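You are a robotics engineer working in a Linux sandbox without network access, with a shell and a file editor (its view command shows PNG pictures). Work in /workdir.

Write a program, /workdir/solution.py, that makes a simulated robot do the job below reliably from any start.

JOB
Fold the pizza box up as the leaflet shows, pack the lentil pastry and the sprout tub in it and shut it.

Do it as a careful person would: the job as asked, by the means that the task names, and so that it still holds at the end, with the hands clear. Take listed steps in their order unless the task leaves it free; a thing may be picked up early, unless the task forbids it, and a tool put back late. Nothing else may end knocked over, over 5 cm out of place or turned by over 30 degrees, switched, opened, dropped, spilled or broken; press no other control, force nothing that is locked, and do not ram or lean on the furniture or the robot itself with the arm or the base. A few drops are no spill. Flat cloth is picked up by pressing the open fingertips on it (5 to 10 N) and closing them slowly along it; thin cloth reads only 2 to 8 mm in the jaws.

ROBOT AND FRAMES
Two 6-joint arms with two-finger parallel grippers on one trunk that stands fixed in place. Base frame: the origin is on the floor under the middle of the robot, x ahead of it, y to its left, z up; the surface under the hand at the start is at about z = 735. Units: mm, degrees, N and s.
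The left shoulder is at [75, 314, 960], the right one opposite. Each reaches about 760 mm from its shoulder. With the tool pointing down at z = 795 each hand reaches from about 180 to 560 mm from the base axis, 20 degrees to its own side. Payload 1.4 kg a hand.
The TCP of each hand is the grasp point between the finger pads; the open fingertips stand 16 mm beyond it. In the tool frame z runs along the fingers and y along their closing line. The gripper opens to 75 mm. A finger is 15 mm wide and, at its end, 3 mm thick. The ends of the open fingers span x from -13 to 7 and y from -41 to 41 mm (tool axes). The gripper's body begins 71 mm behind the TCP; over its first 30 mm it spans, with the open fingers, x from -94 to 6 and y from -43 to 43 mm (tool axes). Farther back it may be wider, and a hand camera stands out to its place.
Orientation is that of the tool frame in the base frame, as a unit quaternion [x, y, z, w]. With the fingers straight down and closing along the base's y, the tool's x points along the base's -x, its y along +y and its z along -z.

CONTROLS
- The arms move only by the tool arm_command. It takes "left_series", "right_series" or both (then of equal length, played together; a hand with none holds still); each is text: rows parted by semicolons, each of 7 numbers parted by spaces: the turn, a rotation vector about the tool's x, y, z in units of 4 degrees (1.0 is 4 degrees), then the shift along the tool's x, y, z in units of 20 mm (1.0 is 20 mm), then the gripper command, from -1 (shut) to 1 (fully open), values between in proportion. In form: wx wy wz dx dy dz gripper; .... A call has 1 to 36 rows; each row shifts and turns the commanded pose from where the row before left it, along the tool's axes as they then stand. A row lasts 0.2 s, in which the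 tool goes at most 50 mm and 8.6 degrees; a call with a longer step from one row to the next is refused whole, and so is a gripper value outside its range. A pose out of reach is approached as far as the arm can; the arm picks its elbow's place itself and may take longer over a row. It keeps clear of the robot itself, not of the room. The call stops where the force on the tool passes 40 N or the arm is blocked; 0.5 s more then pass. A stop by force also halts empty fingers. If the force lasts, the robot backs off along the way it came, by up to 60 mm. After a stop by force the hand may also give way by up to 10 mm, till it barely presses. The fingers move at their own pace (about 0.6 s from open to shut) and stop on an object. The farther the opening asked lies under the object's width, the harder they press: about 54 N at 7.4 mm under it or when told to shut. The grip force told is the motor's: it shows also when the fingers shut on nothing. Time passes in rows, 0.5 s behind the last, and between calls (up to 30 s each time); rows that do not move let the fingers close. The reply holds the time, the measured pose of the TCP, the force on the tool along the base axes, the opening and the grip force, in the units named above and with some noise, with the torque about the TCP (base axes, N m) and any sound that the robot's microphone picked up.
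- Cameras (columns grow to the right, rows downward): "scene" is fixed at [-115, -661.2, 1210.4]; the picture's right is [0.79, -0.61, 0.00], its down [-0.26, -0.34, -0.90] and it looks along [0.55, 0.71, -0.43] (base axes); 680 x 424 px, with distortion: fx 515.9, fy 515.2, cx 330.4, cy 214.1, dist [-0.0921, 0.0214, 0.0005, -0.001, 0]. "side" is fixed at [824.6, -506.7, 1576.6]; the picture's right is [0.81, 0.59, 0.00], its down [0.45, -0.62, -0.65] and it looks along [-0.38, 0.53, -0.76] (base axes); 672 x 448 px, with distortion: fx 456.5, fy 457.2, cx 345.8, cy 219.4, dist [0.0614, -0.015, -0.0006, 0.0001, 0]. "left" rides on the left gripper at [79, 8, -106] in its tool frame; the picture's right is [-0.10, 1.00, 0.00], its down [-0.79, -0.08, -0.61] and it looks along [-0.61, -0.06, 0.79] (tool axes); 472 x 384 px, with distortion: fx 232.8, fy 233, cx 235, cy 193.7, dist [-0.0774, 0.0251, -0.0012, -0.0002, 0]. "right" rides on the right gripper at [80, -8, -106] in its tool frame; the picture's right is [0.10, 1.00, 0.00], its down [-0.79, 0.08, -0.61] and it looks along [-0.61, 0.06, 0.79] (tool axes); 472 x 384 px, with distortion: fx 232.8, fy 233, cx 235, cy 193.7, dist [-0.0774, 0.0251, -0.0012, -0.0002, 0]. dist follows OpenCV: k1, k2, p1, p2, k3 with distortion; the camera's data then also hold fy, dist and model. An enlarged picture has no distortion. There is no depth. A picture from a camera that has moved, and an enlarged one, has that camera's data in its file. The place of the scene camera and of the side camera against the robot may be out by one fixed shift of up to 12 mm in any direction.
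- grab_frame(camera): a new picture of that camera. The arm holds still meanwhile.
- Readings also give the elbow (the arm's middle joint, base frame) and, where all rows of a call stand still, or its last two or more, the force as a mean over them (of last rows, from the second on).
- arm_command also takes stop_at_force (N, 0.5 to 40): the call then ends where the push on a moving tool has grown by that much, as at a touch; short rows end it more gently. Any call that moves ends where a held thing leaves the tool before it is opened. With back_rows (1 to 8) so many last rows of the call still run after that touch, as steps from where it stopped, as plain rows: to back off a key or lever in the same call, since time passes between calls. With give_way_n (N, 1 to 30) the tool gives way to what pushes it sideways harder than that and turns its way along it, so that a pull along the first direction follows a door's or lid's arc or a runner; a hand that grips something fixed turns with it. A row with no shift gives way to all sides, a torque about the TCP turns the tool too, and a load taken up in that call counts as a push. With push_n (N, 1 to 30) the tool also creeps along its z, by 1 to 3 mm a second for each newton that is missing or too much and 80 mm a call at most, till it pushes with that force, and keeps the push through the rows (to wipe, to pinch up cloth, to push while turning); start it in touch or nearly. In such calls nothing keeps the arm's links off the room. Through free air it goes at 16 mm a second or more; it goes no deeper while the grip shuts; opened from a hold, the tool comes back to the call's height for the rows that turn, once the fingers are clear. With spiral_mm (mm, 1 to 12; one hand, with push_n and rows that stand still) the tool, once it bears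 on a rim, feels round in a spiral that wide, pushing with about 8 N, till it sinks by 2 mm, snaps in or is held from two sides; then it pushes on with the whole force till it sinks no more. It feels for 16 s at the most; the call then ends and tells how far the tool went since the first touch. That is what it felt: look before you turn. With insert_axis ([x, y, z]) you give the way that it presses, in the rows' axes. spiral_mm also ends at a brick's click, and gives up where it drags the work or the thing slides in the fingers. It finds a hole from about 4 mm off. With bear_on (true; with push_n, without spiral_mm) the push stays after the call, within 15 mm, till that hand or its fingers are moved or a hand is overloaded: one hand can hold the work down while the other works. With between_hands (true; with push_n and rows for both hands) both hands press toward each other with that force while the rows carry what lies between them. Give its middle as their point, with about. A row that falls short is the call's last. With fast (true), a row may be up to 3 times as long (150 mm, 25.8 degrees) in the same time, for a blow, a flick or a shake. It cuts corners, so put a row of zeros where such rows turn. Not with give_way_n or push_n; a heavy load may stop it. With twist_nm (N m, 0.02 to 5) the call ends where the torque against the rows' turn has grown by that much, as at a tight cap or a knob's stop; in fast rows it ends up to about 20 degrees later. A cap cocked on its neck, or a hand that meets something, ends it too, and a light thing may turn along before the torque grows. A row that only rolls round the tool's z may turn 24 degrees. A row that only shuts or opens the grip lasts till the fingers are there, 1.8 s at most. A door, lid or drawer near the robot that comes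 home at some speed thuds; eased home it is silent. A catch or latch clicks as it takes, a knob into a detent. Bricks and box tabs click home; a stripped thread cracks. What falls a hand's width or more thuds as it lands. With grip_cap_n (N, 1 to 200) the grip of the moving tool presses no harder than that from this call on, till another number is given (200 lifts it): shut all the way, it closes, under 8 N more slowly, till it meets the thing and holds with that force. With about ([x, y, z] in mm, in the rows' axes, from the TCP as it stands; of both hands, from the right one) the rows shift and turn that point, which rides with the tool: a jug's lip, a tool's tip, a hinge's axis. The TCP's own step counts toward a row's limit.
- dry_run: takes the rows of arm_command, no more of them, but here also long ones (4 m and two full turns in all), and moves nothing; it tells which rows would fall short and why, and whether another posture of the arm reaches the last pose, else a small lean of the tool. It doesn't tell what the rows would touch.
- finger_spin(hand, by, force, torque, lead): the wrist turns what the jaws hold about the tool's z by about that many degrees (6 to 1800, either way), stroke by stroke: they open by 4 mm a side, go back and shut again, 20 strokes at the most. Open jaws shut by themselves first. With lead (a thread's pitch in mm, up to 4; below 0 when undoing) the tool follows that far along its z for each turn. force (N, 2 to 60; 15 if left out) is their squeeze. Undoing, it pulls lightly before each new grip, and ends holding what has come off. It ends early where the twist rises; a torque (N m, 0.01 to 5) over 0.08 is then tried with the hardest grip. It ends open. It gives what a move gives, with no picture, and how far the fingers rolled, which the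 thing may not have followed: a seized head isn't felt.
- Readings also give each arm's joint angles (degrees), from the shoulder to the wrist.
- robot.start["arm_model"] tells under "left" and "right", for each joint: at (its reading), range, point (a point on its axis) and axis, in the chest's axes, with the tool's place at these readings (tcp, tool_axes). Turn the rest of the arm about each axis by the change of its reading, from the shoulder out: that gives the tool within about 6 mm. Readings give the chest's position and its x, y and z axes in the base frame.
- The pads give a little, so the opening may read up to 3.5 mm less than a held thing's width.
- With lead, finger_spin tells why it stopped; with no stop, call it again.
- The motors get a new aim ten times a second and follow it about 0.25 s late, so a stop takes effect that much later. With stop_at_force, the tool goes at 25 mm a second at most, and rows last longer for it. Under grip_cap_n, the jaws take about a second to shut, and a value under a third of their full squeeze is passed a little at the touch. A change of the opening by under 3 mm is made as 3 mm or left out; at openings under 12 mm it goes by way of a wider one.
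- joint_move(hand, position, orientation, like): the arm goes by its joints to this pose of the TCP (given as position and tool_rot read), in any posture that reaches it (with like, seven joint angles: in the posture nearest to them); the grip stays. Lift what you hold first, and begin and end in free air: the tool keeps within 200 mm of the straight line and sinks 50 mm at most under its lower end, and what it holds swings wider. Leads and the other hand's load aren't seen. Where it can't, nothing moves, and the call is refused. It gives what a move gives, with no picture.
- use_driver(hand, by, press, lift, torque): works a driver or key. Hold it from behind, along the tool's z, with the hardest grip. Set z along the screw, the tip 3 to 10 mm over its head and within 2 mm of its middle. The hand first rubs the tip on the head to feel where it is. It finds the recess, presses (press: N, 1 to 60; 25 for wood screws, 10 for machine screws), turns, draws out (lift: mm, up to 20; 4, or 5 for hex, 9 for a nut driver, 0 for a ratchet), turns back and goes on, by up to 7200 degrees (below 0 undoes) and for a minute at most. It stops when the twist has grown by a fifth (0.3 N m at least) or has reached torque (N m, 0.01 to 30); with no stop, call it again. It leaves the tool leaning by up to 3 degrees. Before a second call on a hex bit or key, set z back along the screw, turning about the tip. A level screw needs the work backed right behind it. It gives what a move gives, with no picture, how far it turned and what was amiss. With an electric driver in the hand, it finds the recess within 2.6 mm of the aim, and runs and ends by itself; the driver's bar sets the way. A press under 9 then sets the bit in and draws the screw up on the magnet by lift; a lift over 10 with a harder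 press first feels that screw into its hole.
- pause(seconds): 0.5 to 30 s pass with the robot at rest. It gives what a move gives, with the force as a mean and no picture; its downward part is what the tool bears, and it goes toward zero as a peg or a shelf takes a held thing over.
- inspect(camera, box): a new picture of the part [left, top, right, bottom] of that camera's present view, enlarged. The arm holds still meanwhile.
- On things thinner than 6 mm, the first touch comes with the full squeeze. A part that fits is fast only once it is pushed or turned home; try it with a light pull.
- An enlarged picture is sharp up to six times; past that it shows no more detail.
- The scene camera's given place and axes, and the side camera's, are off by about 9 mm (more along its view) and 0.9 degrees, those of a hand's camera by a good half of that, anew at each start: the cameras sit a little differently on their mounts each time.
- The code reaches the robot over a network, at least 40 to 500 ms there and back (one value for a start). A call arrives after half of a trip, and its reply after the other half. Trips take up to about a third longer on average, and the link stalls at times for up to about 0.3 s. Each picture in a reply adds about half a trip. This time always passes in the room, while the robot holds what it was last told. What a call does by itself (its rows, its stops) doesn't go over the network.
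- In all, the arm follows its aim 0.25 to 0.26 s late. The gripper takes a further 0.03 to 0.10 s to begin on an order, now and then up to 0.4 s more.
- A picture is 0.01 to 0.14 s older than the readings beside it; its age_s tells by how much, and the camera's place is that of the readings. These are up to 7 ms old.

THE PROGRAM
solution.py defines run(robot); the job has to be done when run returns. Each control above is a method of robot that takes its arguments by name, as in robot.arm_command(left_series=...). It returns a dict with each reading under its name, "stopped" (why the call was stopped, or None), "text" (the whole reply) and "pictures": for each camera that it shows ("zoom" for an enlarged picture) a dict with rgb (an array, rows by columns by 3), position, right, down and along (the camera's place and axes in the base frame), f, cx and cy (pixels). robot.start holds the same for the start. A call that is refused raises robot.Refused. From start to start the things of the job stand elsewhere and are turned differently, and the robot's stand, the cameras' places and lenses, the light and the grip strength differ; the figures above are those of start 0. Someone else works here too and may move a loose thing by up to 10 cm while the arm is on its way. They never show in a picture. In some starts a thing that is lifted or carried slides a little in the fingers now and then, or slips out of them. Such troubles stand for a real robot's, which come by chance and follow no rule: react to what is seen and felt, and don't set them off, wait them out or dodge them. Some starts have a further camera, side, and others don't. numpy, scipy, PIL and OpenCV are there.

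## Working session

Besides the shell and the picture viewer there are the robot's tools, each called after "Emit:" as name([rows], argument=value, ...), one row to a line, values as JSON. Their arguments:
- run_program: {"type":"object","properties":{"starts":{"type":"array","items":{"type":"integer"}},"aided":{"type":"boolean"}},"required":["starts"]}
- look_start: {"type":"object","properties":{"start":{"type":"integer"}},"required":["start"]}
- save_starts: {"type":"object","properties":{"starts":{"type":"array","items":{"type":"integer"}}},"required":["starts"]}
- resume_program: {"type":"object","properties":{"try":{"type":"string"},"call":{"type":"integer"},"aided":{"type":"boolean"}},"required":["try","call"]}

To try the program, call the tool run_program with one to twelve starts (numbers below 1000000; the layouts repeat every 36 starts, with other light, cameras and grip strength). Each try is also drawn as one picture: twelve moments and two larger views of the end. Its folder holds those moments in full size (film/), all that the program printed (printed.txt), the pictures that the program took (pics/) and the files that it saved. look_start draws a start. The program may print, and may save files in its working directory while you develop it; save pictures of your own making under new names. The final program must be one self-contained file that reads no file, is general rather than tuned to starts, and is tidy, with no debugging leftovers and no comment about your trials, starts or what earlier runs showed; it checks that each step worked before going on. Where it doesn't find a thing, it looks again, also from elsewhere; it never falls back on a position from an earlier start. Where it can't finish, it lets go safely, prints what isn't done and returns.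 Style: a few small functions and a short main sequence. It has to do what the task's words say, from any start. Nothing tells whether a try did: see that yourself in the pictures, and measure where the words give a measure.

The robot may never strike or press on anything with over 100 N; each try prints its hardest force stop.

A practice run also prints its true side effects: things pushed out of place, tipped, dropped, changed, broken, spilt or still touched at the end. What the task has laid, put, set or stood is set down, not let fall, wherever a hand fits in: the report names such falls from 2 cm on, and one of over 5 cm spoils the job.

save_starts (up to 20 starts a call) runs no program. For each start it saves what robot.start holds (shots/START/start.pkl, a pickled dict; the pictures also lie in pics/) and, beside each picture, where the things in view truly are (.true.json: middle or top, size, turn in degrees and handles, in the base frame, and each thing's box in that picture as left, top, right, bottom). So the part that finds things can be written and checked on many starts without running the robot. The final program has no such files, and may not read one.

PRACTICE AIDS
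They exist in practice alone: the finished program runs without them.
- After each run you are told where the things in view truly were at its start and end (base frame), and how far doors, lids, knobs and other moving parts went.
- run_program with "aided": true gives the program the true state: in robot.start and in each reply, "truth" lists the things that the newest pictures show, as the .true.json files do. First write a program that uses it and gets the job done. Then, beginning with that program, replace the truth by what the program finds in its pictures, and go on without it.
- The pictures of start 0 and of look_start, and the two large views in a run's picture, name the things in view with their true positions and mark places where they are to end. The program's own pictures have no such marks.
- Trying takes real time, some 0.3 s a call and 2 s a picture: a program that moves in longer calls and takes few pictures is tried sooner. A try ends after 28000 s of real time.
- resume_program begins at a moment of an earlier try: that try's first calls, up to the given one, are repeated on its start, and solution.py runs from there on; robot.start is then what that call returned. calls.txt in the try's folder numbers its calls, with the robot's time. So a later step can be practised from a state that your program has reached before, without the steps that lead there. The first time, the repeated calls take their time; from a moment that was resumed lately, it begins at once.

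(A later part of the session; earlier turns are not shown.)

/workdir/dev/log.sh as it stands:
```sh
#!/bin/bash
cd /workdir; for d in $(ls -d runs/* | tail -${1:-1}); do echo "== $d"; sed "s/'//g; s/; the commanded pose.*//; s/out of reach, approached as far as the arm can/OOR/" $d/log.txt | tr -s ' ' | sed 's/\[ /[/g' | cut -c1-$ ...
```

Emit:
run_program(starts=[127,140,211,324,451,579])

```text
start 127: the program ran to its end; ended at 1482 s after 796 calls; force stops 0; side effects: none; picture: runs/077_start127/film.png
truly, at the start (base frame, mm): pizza box middle [367.0, -239.0, 736.0], turned -179.0 degrees; lentil pastry middle [269.0, 35.0, 749.0], turned -100.0 degrees; pizza box inside top [367.0, -240.0, 738.0], turned -179.0 degrees; sprout tub middle [400.0, 65.0, 752.0], turned -114.0 degrees; pizza box right side middle [256.0, -242.0, 736.0], turned to 0.0 degrees (shut 90.0, open 0.0); pizza box right back ear middle [259.0, -357.0, 736.0], turned to 0.0 degrees (shut 90.0, open 0.0); pizza box back wall middle [370.0, -355.0, 736.0], turned to -0.0 degrees (shut 90.0, open 0.0); pizza box right front ear middle [253.0, -124.0, 736.0], turned to -0.0 degrees (shut 90.0, open 0.0); pizza box right lid wing middle [272.0, -471.0, 736.0], turned to 0.0 degrees (shut 90.0, open 0.0); pizza box front wall middle [364.0, -123.0, 736.0], turned to -0.0 degrees (shut 90.0, open 0.0); pizza box lid middle [372.0, -465.0, 736.0], turned to 0.0 degrees (shut 90.0, open 0.0); pizza box wall top middle [363.0, -96.0, 736.0], turned to -0.0 degrees (shut 90.0, open 0.0); pizza box left side middle [477.0, -236.0, 736.0], turned to 0.0 degrees (shut 90.0, open 0.0); pizza box left back ear middle [480.0, -351.0, 736.0], turned to 0.0 degrees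 (shut 90.0, open 0.0); pizza box inner wall middle [362.0, -69.0, 736.0], turned to 0.0 degrees (shut 90.0, open 0.0); pizza box left front ear middle [474.0, -119.0, 736.0], turned to -0.0 degrees (shut 90.0, open 0.0)
truly, at the end (base frame, mm): pizza box middle [383.0, -54.0, 736.0], turned -177.0 degrees; lentil pastry middle [353.0, -63.0, 752.0], turned -86.0 degrees; pizza box inside top [383.0, -56.0, 738.0], turned -177.0 degrees; sprout tub middle [412.0, -39.0, 755.0], turned -122.0 degrees; pizza box wall top middle [379.0, 34.0, 785.0], turned to 88.6 degrees (shut 90.0, open 0.0); pizza box front wall middle [379.0, 37.0, 761.0], turned to 89.4 degrees (shut 90.0, open 0.0); pizza box inner wall middle [379.0, 30.0, 761.0], turned to 90.6 degrees (shut 90.0, open 0.0); pizza box right front ear middle [322.0, 31.0, 761.0], turned to 89.6 degrees (shut 90.0, open 0.0); pizza box lid flap middle [380.0, 26.0, 758.0], turned to 85.7 degrees (shut 90.0, open 0.0); pizza box left front ear middle [437.0, 36.0, 761.0], turned to 89.6 degrees (shut 90.0, open 0.0); pizza box right back ear middle [327.0, -145.0, 761.0], turned to 90.4 degrees (shut 90.0, open 0.0); pizza box back wall middle [387.0, -147.0, 761.0], turned to 88.1 degrees (shut 90.0, open 0.0); pizza box left back ear middle [447.0, -140.0, 761.0], turned to 90.4 degrees (shut 90.0, open 0.0); pizza box lid middle [383.0, -61.0, 781.0], turned to 94.1 degrees (shut 90.0, open 0.0); pizza box right lid wing middle [301.0, -62.0, 762.0], turned to 90.3 degrees (shut 90.0, open 0.0); pizza box right side middle [297.0, -58.0, 761.0], turned to 89.6 degrees (shut 90.0, open 0.0)
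truly, parts that move: pizza box right side turns from 90 (shut) to 0 (open) degrees: 0 at the start, 0 to 143.3 on the way, 89.6 at the end; pizza box right back ear turns from 90 (shut) to 0 (open) degrees: 0 at the start, -19.7 to 160.7 on the way, 90.4 at the end; pizza box back wall turns from 90 (shut) to 0 (open) degrees: -0 at the start, -4.8 to 90.5 on the way, 88.1 at the end; pizza box right front ear turns from 90 (shut) to 0 (open) degrees: -0 at the start, -19.7 to 137.3 on the way, 89.6 at the end; pizza box right lid wing turns from 90 (shut) to 0 (open) degrees: 0 at the start, 0 to 158.9 on the way, 90.3 at the end; pizza box front wall turns from 90 (shut) to 0 (open) degrees: -0 at the start, -1.3 to 91.2 on the way, 89.4 at the end; pizza box lid turns from 90 (shut) to 0 (open) degrees: 0 at the start, -1.2 to 94.1 on the way, 94.1 at the end; pizza box wall top turns from 90 (shut) to 0 (open) degrees: -0 at the start, -0.4 to 106.5 on the way, 88.6 at the end

start 140: the program ran to its end; ended at 1661 s after 845 calls; force stops 1, the hardest at 47 N; side effects: none; picture: runs/077_start140/film.png
truly, at the start (base frame, mm): pizza box middle [417.0, -25.0, 736.0], turned 175.0 degrees; lentil pastry middle [325.0, 228.0, 749.0], turned -87.0 degrees; pizza box inside top [417.0, -26.0, 738.0], turned 175.0 degrees; sprout tub middle [452.0, 219.0, 752.0], turned -93.0 degrees; pizza box right side middle [307.0, -14.0, 736.0], turned to 0.0 degrees (shut 90.0, open 0.0); pizza box right back ear middle [297.0, -129.0, 736.0], turned to 0.0 degrees (shut 90.0, open 0.0); pizza box back wall middle [407.0, -140.0, 736.0], turned to -0.0 degrees (shut 90.0, open 0.0); pizza box right front ear middle [318.0, 103.0,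 736.0], turned to -0.0 degrees (shut 90.0, open 0.0); pizza box inner wall middle [433.0, 145.0, 736.0], turned to 0.0 degrees (shut 90.0, open 0.0); pizza box wall top middle [431.0, 118.0, 736.0], turned to -0.0 degrees (shut 90.0, open 0.0); pizza box right lid wing middle [296.0, -244.0, 736.0], turned to 0.0 degrees (shut 90.0, open 0.0); pizza box front wall middle [428.0, 91.0, 736.0], turned to -0.0 degrees (shut 90.0, open 0.0); pizza box lid middle [397.0, -250.0, 736.0], turned to 0.0 degrees (shut 90.0, open 0.0); pizza box left side middle [528.0, -35.0, 736.0], turned to 0.0 degrees (shut 90.0, open 0.0); pizza box left back ear middle [517.0, -150.0, 736.0], turned to 0.0 degrees (shut 90.0, open 0.0); pizza box left lid wing middle [496.0, -262.0, 736.0], turned to 0.0 degrees (shut 90.0, open 0.0)
truly, at the end (base frame, mm): pizza box middle [386.0, -53.0, 736.0], turned -180.0 degrees; lentil pastry middle [350.0, -56.0, 752.0], turned -91.0 degrees; pizza box inside top [386.0, -55.0, 738.0], turned -180.0 degrees; sprout tub middle [420.0, -36.0, 755.0], turned -118.0 degrees; pizza box wall top middle [385.0, 35.0, 785.0], turned to 86.7 degrees (shut 90.0, open 0.0); pizza box front wall middle [385.0, 39.0, 761.0], turned to 89.4 degrees (shut 90.0, open 0.0); pizza box inner wall middle [385.0, 32.0, 761.0], turned to 92.4 degrees (shut 90.0, open 0.0); pizza box right front ear middle [328.0, 35.0, 761.0], turned to 89.6 degrees (shut 90.0, open 0.0); pizza box lid flap middle [385.0, 27.0, 763.0], turned to 86.7 degrees (shut 90.0, open 0.0); pizza box back wall middle [386.0, -146.0, 761.0], turned to 87.7 degrees (shut 90.0, open 0.0); pizza box right back ear middle [326.0, -142.0, 761.0], turned to 89.9 degrees (shut 90.0, open 0.0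); pizza box left front ear middle [443.0, 36.0, 761.0], turned to 89.6 degrees (shut 90.0, open 0.0); pizza box left back ear middle [446.0, -141.0, 761.0], turned to 89.9 degrees (shut 90.0, open 0.0); pizza box lid middle [386.0, -60.0, 783.0], turned to 93.1 degrees (shut 90.0, open 0.0); pizza box right lid wing middle [304.0, -57.0, 765.0], turned to 90.7 degrees (shut 90.0, open 0.0); pizza box right side middle [299.0, -53.0, 761.0], turned to 89.3 degrees (shut 90.0, open 0.0)
truly, parts that move: pizza box right side turns from 90 (shut) to 0 (open) degrees: 0 at the start, 0 to 146.7 on the way, 89.3 at the end; pizza box right back ear turns from 90 (shut) to 0 (open) degrees: 0 at the start, -27.9 to 160.4 on the way, 89.9 at the end; pizza box back wall turns from 90 (shut) to 0 (open) degrees: -0 at the start, -2.9 to 90.5 on the way, 87.7 at the end; pizza box right front ear turns from 90 (shut) to 0 (open) degrees: -0 at the start, -27.9 to 137.2 on the way, 89.6 at the end; pizza box inner wall turns from 90 (shut) to 0 (open) degrees: 0 at the start, -0.1 to 110.3 on the way, 92.4 at the end; pizza box wall top turns from 90 (shut) to 0 (open) degrees: -0 at the start, -0.2 to 98.4 on the way, 86.7 at the end; pizza box right lid wing turns from 90 (shut) to 0 (open) degrees: 0 at the start, 0 to 159 on the way, 90.7 at the end; pizza box front wall turns from 90 (shut) to 0 (open) degrees: -0 at the start, -3.6 to 90.6 on the way, 89.4 at the end

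start 211: the program ran to its end; ended at 1383 s after 923 calls; force stops 0; side effects: none; picture: runs/077_start211/film.png
truly, at the start (base frame, mm): pizza box middle [528.0, -180.0, 736.0], turned 171.0 degrees; lentil pastry middle [453.0, 108.0, 749.0], turned -116.0 degrees; pizza box inside top [527.0, -181.0, 738.0], turned 171.0 degrees; sprout tub middle [574.0, 137.0, 752.0], turned -114.0 degrees; pizza box right side middle [418.0, -162.0, 736.0], turned to 0.0 degrees (shut 90.0, open 0.0); pizza box right back ear middle [400.0, -276.0, 736.0], turned to 0.0 degrees (shut 90.0, open 0.0); pizza box right front ear middle [437.0, -46.0, 736.0], turned to -0.0 degrees (shut 90.0, open 0.0); pizza box back wall middle [509.0, -294.0, 736.0], turned to -0.0 degrees (shut 90.0, open 0.0); pizza box right lid wing middle [392.0, -390.0, 736.0], turned to 0.0 degrees (shut 90.0, open 0.0); pizza box front wall middle [546.0, -65.0, 736.0], turned to -0.0 degrees (shut 90.0, open 0.0); pizza box lid middle [492.0, -403.0, 736.0], turned to 0.0 degrees (shut 90.0, open 0.0); pizza box wall top middle [550.0, -38.0, 736.0], turned to -0.0 degrees (shut 90.0, open 0.0); pizza box inner wall middle [554.0, -12.0, 736.0], turned to 0.0 degrees (shut 90.0, open 0.0); pizza box left side middle [637.0, -197.0, 736.0], turned to 0.0 degrees (shut 90.0, open 0.0); pizza box left back ear middle [619.0, -311.0, 736.0], turned to 0.0 degrees (shut 90.0, open 0.0); pizza box left front ear middle [655.0, -81.0, 736.0], turned to -0.0 degrees (shut 90.0, open 0.0)
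truly, at the end (base frame, mm): pizza box middle [393.0, -41.0, 736.0], turned -180.0 degrees; lentil pastry middle [357.0, -43.0, 752.0], turned 89.0 degrees; pizza box inside top [393.0, -42.0, 738.0], turned -180.0 degrees; sprout tub middle [431.0, -25.0, 755.0], turned -139.0 degrees; pizza box wall top middle [392.0, 48.0, 785.0], turned to 86.4 degrees (shut 90.0, open 0.0); pizza box front wall middle [392.0, 51.0, 761.0], turned to 89.4 degrees (shut 90.0, open 0.0); pizza box inner wall middle [392.0, 44.0, 761.0], turned to 92.8 degrees (shut 90.0, open 0.0); pizza box back wall middle [394.0, -133.0, 761.0], turned to 87.5 degrees (shut 90.0, open 0.0); pizza box right front ear middle [335.0, 47.0, 761.0], turned to 89.6 degrees (shut 90.0, open 0.0); pizza box lid flap middle [393.0, 40.0, 762.0], turned to 86.4 degrees (shut 90.0, open 0.0); pizza box right back ear middle [334.0, -129.0, 761.0], turned to 89.6 degrees (shut 90.0, open 0.0); pizza box left front ear middle [450.0, 48.0, 761.0], turned to 89.6 degrees (shut 90.0, open 0.0); pizza box left back ear middle [454.0, -128.0, 761.0], turned to 89.6 degrees (shut 90.0, open 0.0); pizza box lid middle [393.0, -48.0, 783.0], turned to 93.3 degrees (shut 90.0, open 0.0); pizza box right lid wing middle [312.0, -45.0, 764.0], turned to 91.1 degrees (shut 90.0, open 0.0); pizza box right side middle [306.0, -41.0, 761.0], turned to 89.3 degrees (shut 90.0, open 0.0)
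truly, parts that move: pizza box right side turns from 90 (shut) to 0 (open) degrees: 0 at the start, 0 to 148.3 on the way, 89.3 at the end; pizza box right back ear turns from 90 (shut) to 0 (open) degrees: 0 at the start, -34.7 to 160.9 on the way, 89.6 at the end; pizza box right front ear turns from 90 (shut) to 0 (open) degrees: -0 at the start, -34.8 to 137.5 on the way, 89.6 at the end; pizza box back wall turns from 90 (shut) to 0 (open) degrees: -0 at the start, -1.5 to 90.5 on the way, 87.5 at the end; pizza box right lid wing turns from 90 (shut) to 0 (open) degrees: 0 at the start, 0 to 159.7 on the way, 91.1 at the end; pizza box front wall turns from 90 (shut) to 0 (open) degrees: -0 at the start, -0.9 to 90.8 on the way, 89.4 at the end; pizza box lid turns from 90 (shut) to 0 (open) degrees: 0 at the start, -3 to 93.3 on the way, 93.3 at the end; pizza box wall top turns from 90 (shut) to 0 (open) degrees: -0 at the start, -0.5 to 98.5 on the way, 86.4 at the end

start 324: the program ran to its end; ended at 1261 s after 707 calls; force stops 0; side effects: none; picture: runs/077_start324/film.png
truly, at the start (base frame, mm): pizza box middle [458.0, -24.0, 736.0], turned 167.0 degrees; lentil pastry middle [396.0, 270.0, 749.0], turned -57.0 degrees; pizza box inside top [457.0, -26.0, 738.0], turned 167.0 degrees; sprout tub middle [543.0, 249.0, 752.0], turned -99.0 degrees; pizza box lid flap middle [384.0, -348.0, 736.0], turned to 0.0 degrees (shut 90.0, open 0.0); pizza box lid middle [407.0, -245.0, 736.0], turned to 0.0 degrees (shut 90.0, open 0.0); pizza box left lid wing middle [505.0, -271.0, 736.0], turned to 0.0 degrees (shut 90.0, open 0.0); pizza box right lid wing middle [308.0, -226.0, 736.0], turned to 0.0 degrees (shut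 90.0, open 0.0); pizza box back wall middle [432.0, -137.0, 736.0], turned to -0.0 degrees (shut 90.0, open 0.0); pizza box left back ear middle [540.0, -161.0, 736.0], turned to 0.0 degrees (shut 90.0, open 0.0); pizza box right back ear middle [324.0, -112.0, 736.0], turned to 0.0 degrees (shut 90.0, open 0.0)
truly, at the end (base frame, mm): pizza box middle [381.0, -51.0, 736.0], turned -179.0 degrees; lentil pastry middle [343.0, -54.0, 752.0], turned -88.0 degrees; pizza box inside top [381.0, -53.0, 738.0], turned -179.0 degrees; sprout tub middle [417.0, -36.0, 755.0], turned -136.0 degrees; pizza box wall top middle [379.0, 38.0, 785.0], turned to 86.9 degrees (shut 90.0, open 0.0); pizza box front wall middle [379.0, 41.0, 761.0], turned to 89.4 degrees (shut 90.0, open 0.0); pizza box inner wall middle [379.0, 34.0, 761.0], turned to 92.3 degrees (shut 90.0, open 0.0); pizza box right front ear middle [322.0, 36.0, 761.0], turned to 89.6 degrees (shut 90.0, open 0.0); pizza box lid flap middle [379.0, 29.0, 761.0], turned to 86.2 degrees (shut 90.0, open 0.0); pizza box back wall middle [382.0, -144.0, 761.0], turned to 87.7 degrees (shut 90.0, open 0.0); pizza box right back ear middle [322.0, -140.0, 761.0], turned to 89.8 degrees (shut 90.0, open 0.0); pizza box left front ear middle [437.0, 38.0, 761.0], turned to 89.6 degrees (shut 90.0, open 0.0); pizza box left back ear middle [442.0, -138.0, 761.0], turned to 89.4 degrees (shut 90.0, open 0.0); pizza box lid middle [381.0, -58.0, 783.0], turned to 93.5 degrees (shut 90.0, open 0.0); pizza box right lid wing middle [299.0, -56.0, 764.0], turned to 89.9 degrees (shut 90.0, open 0.0); pizza box right side middle [294.0, -52.0, 761.0], turned to 89.4 degrees (shut 90.0, open 0.0)
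truly, parts that move: pizza box lid flap turns from 90 (shut) to 0 (open) degrees: 0 at the start, -16 to 115.1 on the way, 86.2 at the end; pizza box lid turns from 90 (shut) to 0 (open) degrees: 0 at the start, -1.1 to 93.5 on the way, 93.5 at the end; pizza box left lid wing turns from 90 (shut) to 0 (open) degrees: 0 at the start, 0 to 157.7 on the way, 90.3 at the end; pizza box right lid wing turns from 90 (shut) to 0 (open) degrees: 0 at the start, 0 to 159.2 on the way, 89.9 at the end; pizza box back wall turns from 90 (shut) to 0 (open) degrees: -0 at the start, -2.3 to 90.5 on the way, 87.7 at the end; pizza box left back ear turns from 90 (shut) to 0 (open) degrees: 0 at the start, -53.5 to 160.1 on the way, 89.4 at the end; pizza box right back ear turns from 90 (shut) to 0 (open) degrees: 0 at the start, -19.2 to 160.9 on the way, 89.8 at the end; pizza box right side turns from 90 (shut) to 0 (open) degrees: 0 at the start, 0 to 143.1 on the way, 89.4 at the end

start 451: the program ran to its end; ended at 1694 s after 875 calls; force stops 1, the hardest at 49 N; side effects: none; picture: runs/077_start451/film.png
truly, at the start (base frame, mm): pizza box middle [367.0, -239.0, 736.0], turned -179.0 degrees; lentil pastry middle [269.0, 35.0, 749.0], turned -101.0 degrees; pizza box inside top [367.0, -241.0, 738.0], turned -179.0 degrees; sprout tub middle [400.0, 64.0, 752.0], turned -114.0 degrees; pizza box inner wall middle [362.0, -69.0, 736.0], turned to 0.0 degrees (shut 90.0, open 0.0); pizza box right front ear middle [253.0, -124.0, 736.0], turned to -0.0 degrees (shut 90.0, open 0.0); pizza box wall top middle [363.0, -96.0, 736.0], turned to -0.0 degrees (shut 90.0, open 0.0); pizza box front wall middle [364.0, -123.0, 736.0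], turned to -0.0 degrees (shut 90.0, open 0.0); pizza box right side middle [256.0, -242.0, 736.0], turned to 0.0 degrees (shut 90.0, open 0.0); pizza box right back ear middle [259.0, -357.0, 736.0], turned to 0.0 degrees (shut 90.0, open 0.0); pizza box back wall middle [369.0, -355.0, 736.0], turned to -0.0 degrees (shut 90.0, open 0.0); pizza box left front ear middle [474.0, -119.0, 736.0], turned to -0.0 degrees (shut 90.0, open 0.0); pizza box left side middle [477.0, -236.0, 736.0], turned to 0.0 degrees (shut 90.0, open 0.0); pizza box right lid wing middle [272.0, -471.0, 736.0], turned to 0.0 degrees (shut 90.0, open 0.0); pizza box left back ear middle [480.0, -351.0, 736.0], turned to 0.0 degrees (shut 90.0, open 0.0); pizza box lid middle [372.0, -465.0, 736.0], turned to 0.0 degrees (shut 90.0, open 0.0)
truly, at the end (base frame, mm): pizza box middle [378.0, -50.0, 736.0], turned 179.0 degrees; lentil pastry middle [343.0, -43.0, 752.0], turned 90.0 degrees; pizza box inside top [378.0, -52.0, 738.0], turned 179.0 degrees; sprout tub middle [413.0, -33.0, 755.0], turned -123.0 degrees; pizza box wall top middle [379.0, 38.0, 785.0], turned to 87.9 degrees (shut 90.0, open 0.0); pizza box front wall middle [379.0, 42.0, 761.0], turned to 89.4 degrees (shut 90.0, open 0.0); pizza box inner wall middle [379.0, 35.0, 761.0], turned to 91.2 degrees (shut 90.0, open 0.0); pizza box right front ear middle [321.0, 39.0, 761.0], turned to 89.6 degrees (shut 90.0, open 0.0); pizza box lid flap middle [379.0, 30.0, 763.0], turned to 86.4 degrees (shut 90.0, open 0.0); pizza box back wall middle [377.0, -143.0, 761.0], turned to 87.4 degrees (shut 90.0, open 0.0); pizza box left front ear middle [436.0, 38.0, 761.0], turned to 89.6 degrees (shut 90.0, open 0.0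); pizza box right back ear middle [317.0, -138.0, 761.0], turned to 89.4 degrees (shut 90.0, open 0.0); pizza box left back ear middle [437.0, -139.0, 761.0], turned to 89.4 degrees (shut 90.0, open 0.0); pizza box lid middle [378.0, -57.0, 783.0], turned to 93.3 degrees (shut 90.0, open 0.0); pizza box right lid wing middle [296.0, -53.0, 765.0], turned to 90.3 degrees (shut 90.0, open 0.0); pizza box right side middle [291.0, -49.0, 761.0], turned to 89.4 degrees (shut 90.0, open 0.0)
truly, parts that move: pizza box inner wall turns from 90 (shut) to 0 (open) degrees: 0 at the start, 0 to 110.5 on the way, 91.2 at the end; pizza box right front ear turns from 90 (shut) to 0 (open) degrees: -0 at the start, -41.2 to 137.9 on the way, 89.6 at the end; pizza box wall top turns from 90 (shut) to 0 (open) degrees: -0 at the start, -0.2 to 98.3 on the way, 87.9 at the end; pizza box front wall turns from 90 (shut) to 0 (open) degrees: -0 at the start, -6.4 to 90.5 on the way, 89.4 at the end; pizza box right side turns from 90 (shut) to 0 (open) degrees: 0 at the start, 0 to 149.9 on the way, 89.4 at the end; pizza box right back ear turns from 90 (shut) to 0 (open) degrees: 0 at the start, -41.1 to 160.3 on the way, 89.4 at the end; pizza box back wall turns from 90 (shut) to 0 (open) degrees: -0 at the start, -2.3 to 90.5 on the way, 87.4 at the end; pizza box left front ear turns from 90 (shut) to 0 (open) degrees: -0 at the start, -50.6 to 137.2 on the way, 89.6 at the end

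start 579: the program ran to its end; ended at 1406 s after 837 calls; force stops 1, the hardest at 40 N; side effects: none; picture: runs/077_start579/film.png
truly, at the start (base frame, mm): pizza box middle [443.0, -20.0, 736.0], turned -177.0 degrees; lentil pastry middle [318.0, 246.0, 749.0], turned -119.0 degrees; pizza box inside top [443.0, -22.0, 738.0], turned -177.0 degrees; sprout tub middle [475.0, 250.0, 752.0], turned -68.0 degrees; pizza box inner wall middle [436.0, 150.0, 736.0], turned to 0.0 degrees (shut 90.0, open 0.0); pizza box right front ear middle [328.0, 92.0, 736.0], turned to -0.0 degrees (shut 90.0, open 0.0); pizza box wall top middle [437.0, 123.0, 736.0], turned to -0.0 degrees (shut 90.0, open 0.0); pizza box lid flap middle [458.0, -352.0, 736.0], turned to 0.0 degrees (shut 90.0, open 0.0); pizza box front wall middle [438.0, 96.0, 736.0], turned to -0.0 degrees (shut 90.0, open 0.0); pizza box right lid wing middle [353.0, -254.0, 736.0], turned to 0.0 degrees (shut 90.0, open 0.0); pizza box right side middle [333.0, -25.0, 736.0], turned to 0.0 degrees (shut 90.0, open 0.0); pizza box left front ear middle [549.0, 102.0, 736.0], turned to -0.0 degrees (shut 90.0, open 0.0); pizza box lid middle [453.0, -246.0, 736.0], turned to 0.0 degrees (shut 90.0, open 0.0); pizza box left lid wing middle [554.0, -245.0, 736.0], turned to 0.0 degrees (shut 90.0, open 0.0); pizza box left side middle [554.0, -15.0, 736.0], turned to 0.0 degrees (shut 90.0, open 0.0); pizza box right back ear middle [338.0, -140.0, 736.0], turned to 0.0 degrees (shut 90.0, open 0.0)
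truly, at the end (base frame, mm): pizza box middle [383.0, -51.0, 736.0], turned 180.0 degrees; lentil pastry middle [346.0, -46.0, 752.0], turned -88.0 degrees; pizza box inside top [383.0, -52.0, 738.0], turned 180.0 degrees; sprout tub middle [419.0, -35.0, 755.0], turned -102.0 degrees; pizza box wall top middle [383.0, 38.0, 785.0], turned to 86.3 degrees (shut 90.0, open 0.0); pizza box front wall middle [383.0, 41.0, 761.0], turned to 89.4 degrees (shut 90.0, open 0.0); pizza box inner wall middle [383.0, 34.0, 761.0], turned to 92.9 degrees (shut 90.0, open 0.0); pizza box right front ear middle [326.0, 38.0, 761.0], turned to 89.6 degrees (shut 90.0, open 0.0); pizza box lid flap middle [383.0, 30.0, 761.0], turned to 86.3 degrees (shut 90.0, open 0.0); pizza box back wall middle [382.0, -143.0, 761.0], turned to 87.8 degrees (shut 90.0, open 0.0); pizza box left front ear middle [441.0, 37.0, 761.0], turned to 89.6 degrees (shut 90.0, open 0.0); pizza box right back ear middle [322.0, -138.0, 761.0], turned to 90.0 degrees (shut 90.0, open 0.0); pizza box left back ear middle [442.0, -139.0, 761.0], turned to 90.0 degrees (shut 90.0, open 0.0); pizza box lid middle [383.0, -57.0, 783.0], turned to 93.5 degrees (shut 90.0, open 0.0); pizza box right lid wing middle [301.0, -54.0, 764.0], turned to 90.3 degrees (shut 90.0, open 0.0); pizza box right side middle [296.0, -50.0, 761.0], turned to 89.4 degrees (shut 90.0, open 0.0)
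truly, parts that move: pizza box inner wall turns from 90 (shut) to 0 (open) degrees: 0 at the start, -0.1 to 108.8 on the way, 92.9 at the end; pizza box right front ear turns from 90 (shut) to 0 (open) degrees: -0 at the start, -16.2 to 137 on the way, 89.6 at the end; pizza box wall top turns from 90 (shut) to 0 (open) degrees: -0 at the start, -0.2 to 98.5 on the way, 86.3 at the end; pizza box lid flap turns from 90 (shut) to 0 (open) degrees: 0 at the start, -16.8 to 115.3 on the way, 86.3 at the end; pizza box front wall turns from 90 (shut) to 0 (open) degrees: -0 at the start, -3.4 to 90.7 on the way, 89.4 at the end; pizza box right lid wing turns from 90 (shut) to 0 (open) degrees: 0 at the start, 0 to 157.8 on the way, 90.3 at the end; pizza box right side turns from 90 (shut) to 0 (open) degrees: 0 at the start, 0 to 142 on the way, 89.4 at the end; pizza box left front ear turns from 90 (shut) to 0 (open) degrees: -0 at the start, -47.6 to 137.4 on the way, 89.6 at the end
```

```bash
cd /workdir && ls runs | tail -12 && wc -l src/*.py && dev/log.sh 6 110
```

```text
075_start13
075_start19
075_start31
076_start12
076_start13
076_start5
077_start127
077_start140
077_start211
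077_start324
077_start451
077_start579
  121 src/a_geo.py
   56 src/b_kin.py
  115 src/c_belief.py
  125 src/d_vision.py
  237 src/e_fit.py
  194 src/f_rig.py
   91 src/g_look.py
  134 src/h_fold.py
  233 src/j_tray.py
  151 src/k_lid.py
  130 src/l_food.py
  102 src/m_main.py
 1689 total
== runs/077_start127
cal 79 off [0,-0,0] | edge 248.0 | move_food: the lentil pastry is not where it was | drag q98 [370,-63,-1] | cal 77 off [0,-0,-0] | raise_wall -1 q98 [371,-65,-1] near:7 | raise_wall -1 q97 [372,-65,-1] near:17 | raise_wall -1 q96 [372,-66,-1] near:27 | raise_wall -1 q97 [377,-67,-1] near:34 | raise_wall -1 q96 [376,-68,-1] near:71 NFE:0 NBE:0 | raise_wall -1 q95 [377,-68,-1] near:83 NFE:-5 NBE:-5 | raise_wall 1 q94 [376,-68,-1] far:8 | raise_wall 1 q94 [376,-68,-1] far:20 | raise_wall 1 q93 [375,-68,-1] far:29 | raise_wall 1 q92 [375,-68,-1] far:39 | raise_wall 1 q88 [376,-69,-1] far:78 FFE:-1 FBE:-2 | raise_wall 1 q95 [375,-69,-1] far:89 FFE:-26 FBE:-27 | fold_ears -1 q88 [374,-69,-1] NBE:89 FBE:90 | fold_ears 1 q83 [376,-69,-1] NFE:79 FFE:78 | raise_front q83 [375,-69,-1] front:19 top:18 inner:8 | raise_front q83 [375,-69,-1] front:29 top:26 inner:6 | crease_top q82 [376,-77,-1] front:29 top:56 inner:7 |  # 535 heard: click, click | roll_front q79 [376,-77,-1] front:92 | seat_tabs q83 [376,-76,-1] front:92 | raise_lid q82 [371,-57,1] | raise_lid q69 [372,-57,0] back:38 lid:3 | fold_wing -1 q82 [447,7,-13] | fold_wing -1 q74 [448,9,-13] NW:90 back:37 | fold_wing 1 q84 [399,8,-27] | fold_wing 1 q75 [397,9,-28] FW:92 back:37 | fold_flap q77 [373,-56,1] | fold_flap q77 [372,-58,1] flap:62 back:34 | pack_food q79 [372,-58,1] | move_food pastry q79 [372,-57,1] | move_food pastry q80 [372,-57,1] | move_food ut tub q81 [386,-55,3] | shut q80 [386,-53,3] back:89 lid:60 |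 shut q89 [386,-56,2] back:88 lid:94 flap:88 NW:83 FW:90 | DONE 796 calls t 1480.5 real 1240 | 
== runs/077_start140
cal 93 off [0,-0,-0] | edge 238.0 | drag q98 [374,-54,-0] | cal 95 off [0,-0,-0] | raise_wall -1 q97 [374,-54,-0] near:14 | raise_wall -1 q97 [375,-54,-0] near:19 | raise_wall -1 q97 [375,-55,0] near:29 | raise_wall -1 q97 [375,-55,0] near:38 | raise_wall -1 q96 [374,-55,0] near:72 NFE:0 NBE:0 |  # 205 stopped in row 20 (right hand): the held thing left the tool |  # 207 stopped in row 9 (right hand): F 47 N | raise_wall: the right hand met too much resistance | raise_wall -1 q95 [378,-57,0] near:77 NFE:-3 NBE:-3 | raise_wall -1 q94 [379,-57,0] near:85 NFE:-10 NBE:-9 | raise_wall 1 q93 [379,-58,0] far:14 | raise_wall 1 q93 [379,-58,0] far:24 | raise_wall 1 q93 [379,-58,0] far:32 | raise_wall 1 q93 [380,-58,0] far:40 | raise_wall 1 q89 [381,-59,1] far:76 FFE:-2 FBE:-2 | raise_wall 1 q93 [381,-59,0] far:90 FFE:-26 FBE:-26 | fold_ears -1 q90 [381,-59,0] NBE:88 FBE:91 | fold_ears 1 q87 [379,-58,1] NFE:78 FFE:78 | raise_front q87 [378,-59,1] front:-0 top:0 inner:0 | raise_front q87 [378,-58,1] front:-0 top:2 inner:-0 | raise_front q88 [377,-58,1] front:0 top:2 inner:-1 | raise_front q89 [377,-58,1] front:33 top:15 inner:2 | crease_top q86 [377,-62,1] front:33 top:54 inner:2 |  # 570 heard: click, click | roll_front q86 [376,-62,1] front:90 | seat_tabs q87 [376,-62,1] front:91 |  # 604 right hand OOR: row 6 (row 6: joint 4 at its end (1 is at the shoulder); short by 12.0 | raise_lid q78 [375,-62,1] back:36 lid:3 | fold_wing -1 q85 [447,12,-13] | fold_wing -1 q87 [447,13,-13] NW:91 back:38 | fold_wing 1 q82 [401,15,-28] | fold_wing 1 q80 [401,14,-27] FW:90 back:38 | fold_flap q81 [374,-52,0] | fold_flap q85 [374,-54,0] flap:64 back:35 | pack_food q86 [375,-54,0]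 | move_food pastry q86 [375,-54,0] | move_food pastry q86 [375,-54,0] | move_food: the fingers did not get the sprout tub | move_food ut tub q86 [375,-54,0] | move_food ut tub q86 [384,-51,1] | shut q80 [385,-46,1] back:90 lid:58 | shut q89 [384,-48,1] back:89 lid:93 flap:88 NW:83 FW:90 | DONE 845 calls t 1659.0 real 1302 | 
== runs/077_start211
cal 80 off [0,-0,-0] | edge 292.0 | drag q96 [404,-61,-3] | cal 70 off [0,-0,-0] | raise_wall -1 q97 [404,-62,-3] near:15 | drag q97 [397,-59,-2] | raise_wall -1 q96 [398,-60,-2] near:26 | raise_wall -1 q96 [398,-60,-2] near:33 | raise_wall -1 q97 [398,-60,-2] near:41 | drag q96 [385,-57,-0] | raise_wall -1 q94 [386,-57,-0] near:74 NFE:-0 NBE:0 | raise_wall -1 q92 [386,-57,-0] near:86 NFE:-16 NBE:-5 | raise_wall 1 q92 [386,-58,-0] far:16 | raise_wall 1 q91 [386,-57,-0] far:26 | drag q92 [379,-56,-0] | raise_wall 1 q91 [380,-56,-0] far:34 | raise_wall 1 q91 [380,-56,-0] far:39 | raise_wall 1 q88 [382,-56,-0] far:70 FFE:-2 FBE:-3 | raise_wall 1 q89 [383,-56,-0] far:86 FFE:-14 FBE:-14 | fold_ears -1 q87 [383,-56,-0] NBE:89 FBE:89 | fold_ears 1 q87 [381,-55,0] NFE:79 FFE:78 | raise_front q86 [380,-55,0] front:0 top:2 inner:-0 | raise_front q87 [380,-55,0] front:0 top:3 inner:-1 | raise_front q86 [380,-55,0] front:35 top:14 inner:1 | crease_top q85 [377,-59,-0] front:36 top:55 inner:1 |  # 672 heard: click, click | roll_front q82 [378,-59,-0] front:90 | seat_tabs q84 [378,-59,-0] front:91 | raise_lid q74 [379,-61,-0] back:37 lid:-0 | fold_wing -1 q86 [445,7,-13] | fold_wing -1 q77 [446,9,-13] NW:90 back:38 | fold_wing 1 q81 [402,12,-27] | fold_wing 1 q71 [399,10,-27] FW:90 back:38 | fold_flap q82 [375,-55,0] | fold_flap q80 [375,-56,0] flap:64 back:38 | pack_food q81 [375,-56,0] | move_food pastry q82 [375,-56,0] | move_food pastry q82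 [375,-56,0] | move_food ut tub q83 [380,-54,1] | shut q71 [379,-53,1] back:91 lid:58 | shut q87 [380,-54,0] back:88 lid:93 flap:88 NW:75 FW:90 | DONE 923 calls t 1382.8 real 1214 | 
== runs/077_start324
cal 72 off [0,-0,-0] | edge 254.0 | drag q84 [378,-53,-1] | cal 64 off [0,-0,-0] | raise_wall -1 q84 [378,-54,-1] near:16 | raise_wall -1 q84 [379,-54,-1] near:25 | raise_wall -1 q86 [390,-56,-1] near:31 | drag q84 [380,-57,0] | raise_wall -1 q85 [382,-58,-0] near:42 | raise_wall -1 q84 [382,-58,0] near:72 NFE:-0 NBE:0 | raise_wall -1 q83 [382,-58,0] near:84 NFE:-6 NBE:-6 | raise_wall 1 q82 [382,-60,0] far:1 | raise_wall 1 q80 [382,-60,0] far:15 | raise_wall 1 q79 [382,-60,0] far:25 | raise_wall 1 q80 [383,-60,0] far:33 | raise_wall 1 q80 [383,-60,0] far:39 | raise_wall 1 q76 [386,-60,-0] far:77 FFE:-1 FBE:-1 | raise_wall 1 q79 [386,-60,-0] far:89 FFE:-28 FBE:-28 | fold_ears -1 q77 [386,-60,-0] NBE:91 FBE:91 | fold_ears 1 q75 [383,-59,0] NFE:78 FFE:78 | raise_front q75 [383,-61,0] front:32 top:16 inner:3 | crease_top q73 [383,-65,0] front:32 top:53 inner:3 |  # 473 heard: click, click | roll_front q72 [382,-65,1] front:90 | seat_tabs q74 [382,-65,1] front:91 | raise_lid q65 [371,-55,0] | raise_lid q76 [369,-56,-0] back:37 lid:4 | fold_wing -1 q84 [444,9,-13] | fold_wing -1 q83 [447,15,-13] NW:90 back:35 | fold_wing 1 q79 [400,8,-28] | fold_wing 1 q80 [400,7,-27] FW:91 back:38 | fold_flap q80 [373,-53,1] | fold_flap q80 [372,-56,1] flap:62 back:35 | pack_food q81 [372,-56,1] | move_food pastry q81 [373,-56,1] | move_food pastry q81 [373,-56,1] | move_food ut tub q81 [378,-52,2] | shut q62 [378,-49,2] back:90 lid:58 | shut q85 [378,-52,1] back:90 lid:92 flap:88 NW:83 FW:78 | DONE 707 calls t 1259.9 real 1085 | 
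== runs/077_start451
cal 84 off [0,-0,0] | edge 242.0 | drag q98 [370,-63,-1] | cal 20 off [0,-0,-0] | get_ready: the cameras do not agree on where the blank lies | cal 87 off [0,-0,-0] | edge 140.0 | cal 87 off [0,-0,-0] | raise_wall -1 q98 [367,-66,-1] near:6 | raise_wall -1 q98 [370,-67,-1] near:17 | raise_wall -1 q98 [370,-67,-1] near:27 | raise_wall -1 q98 [370,-68,-1] near:30 | raise_wall -1 q96 [370,-67,-1] near:41 | raise_wall -1 q96 [369,-68,-1] near:72 NFE:-0 NBE:-0 |  # 327 stopped in row 19 (right hand): the held thing left the tool |  # 329 stopped in row 10 (right hand): F 49 N | raise_wall: the right hand met too much resistance | raise_wall -1 q96 [375,-70,0] near:78 NFE:-3 NBE:-3 | raise_wall -1 q96 [376,-71,0] near:87 NFE:-18 NBE:-17 | raise_wall 1 q95 [377,-71,0] far:10 | raise_wall 1 q95 [378,-72,0] far:22 | raise_wall 1 q94 [379,-71,-0] far:30 | raise_wall 1 q94 [381,-72,-0] far:39 | raise_wall 1 q89 [383,-72,-0] far:75 FFE:-0 FBE:-1 | raise_wall 1 q95 [383,-72,-0] far:89 FFE:-24 FBE:-25 | fold_ears -1 q88 [383,-72,-0] NBE:88 FBE:90 | fold_ears 1 q83 [380,-71,0] NFE:79 FFE:77 | raise_front q79 [380,-71,0] front:36 top:17 inner:2 | crease_top q81 [378,-74,0] front:37 top:54 inner:1 |  # 614 heard: click, click | roll_front q81 [378,-74,0] front:91 | seat_tabs q84 [378,-74,0] front:91 | raise_lid q79 [372,-55,-0] | raise_lid q69 [368,-54,0] back:34 lid:9 | fold_wing -1 q81 [445,10,-14] | fold_wing -1 q71 [447,11,-13] NW:90 back:32 | fold_wing 1 q81 [401,12,-27] | fold_wing 1 q76 [401,12,-27] FW:91 back:35 | fold_flap q70 [373,-50,0] | fold_flap q77 [374,-52,0] flap:62 back:32 | pack_food q78 [374,-51,0] | move_food pastry q79 [374,-51,0] | move_food pastry q79 [374,-51,0] | move_food ut tub q80 [376,-51,0] | shut q71 [375,-45,-0] back:89 lid:58 | shut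 q90 [373,-47,0] back:88 lid:92 flap:88 NW:87 FW:90 | DONE 875 calls t 1691.6 real 1283 | 
== runs/077_start579
cal 89 off [0,-0,0] | edge 240.0 |  # 47 stopped in row 1 (left hand): the held thing left the tool | move_food: the lentil pastry slipped out of the fingers | drag q97 [371,-54,2] | cal 88 off [0,-0,0] | raise_wall -1 q96 [371,-55,2] near:4 |  # 138 stopped in row 4 (right hand): F 40 N | raise_wall: the right hand met too much resistance | raise_wall -1 q97 [376,-56,2] near:4 | raise_wall -1 q95 [378,-57,2] near:17 | raise_wall -1 q95 [383,-58,2] near:25 | raise_wall -1 q95 [393,-59,2] near:31 | drag q95 [380,-56,0] | raise_wall -1 q93 [380,-57,0] near:71 NFE:0 NBE:0 | raise_wall -1 q94 [381,-57,0] near:82 NFE:-2 NBE:-1 | raise_wall 1 q94 [381,-58,0] far:1 | raise_wall 1 q93 [379,-58,0] far:13 | raise_wall 1 q92 [380,-58,0] far:23 | raise_wall 1 q92 [381,-58,0] far:30 | raise_wall 1 q88 [382,-59,0] far:75 FFE:-1 FBE:-1 | raise_wall 1 q93 [383,-59,0] far:88 FFE:-23 FBE:-23 | fold_ears -1 q89 [383,-59,0] NBE:89 FBE:90 | fold_ears 1 q85 [381,-58,1] NFE:78 FFE:77 | raise_front q84 [381,-58,1] front:-0 top:0 inner:0 | raise_front q84 [381,-58,1] front:-0 top:2 inner:0 | raise_front q84 [381,-58,1] front:-0 top:2 inner:-0 | raise_front q84 [380,-58,1] front:37 top:11 inner:4 | crease_top q82 [381,-59,1] front:37 top:52 inner:4 |  # 584 heard: click, click | roll_front q81 [381,-59,1] front:90 | seat_tabs q82 [381,-59,1] front:91 | raise_lid q83 [373,-53,0] | raise_lid q72 [369,-56,-0] back:35 lid:6 | fold_wing -1 q82 [446,12,-13] | fold_wing -1 q83 [447,14,-13] NW:90 back:36 | fold_wing 1 q76 [402,9,-28] | fold_wing 1 q78 [402,11,-27] FW:92 back:38 | fold_flap q80 [374,-53,-0] | fold_flap q81 [373,-55,-0] flap:63 back:31 | pack_food q80 [373,-55,-0] | move_food pastry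 q81 [374,-55,-0] | move_food pastry q81 [374,-55,-0] | move_food ut tub q81 [378,-54,0] | shut q79 [378,-47,0] back:89 lid:57 | shut q85 [378,-50,0] back:89 lid:93 flap:88 NW:84 FW:90 | DONE 837 calls t 1405.2 real 1143 | 
```

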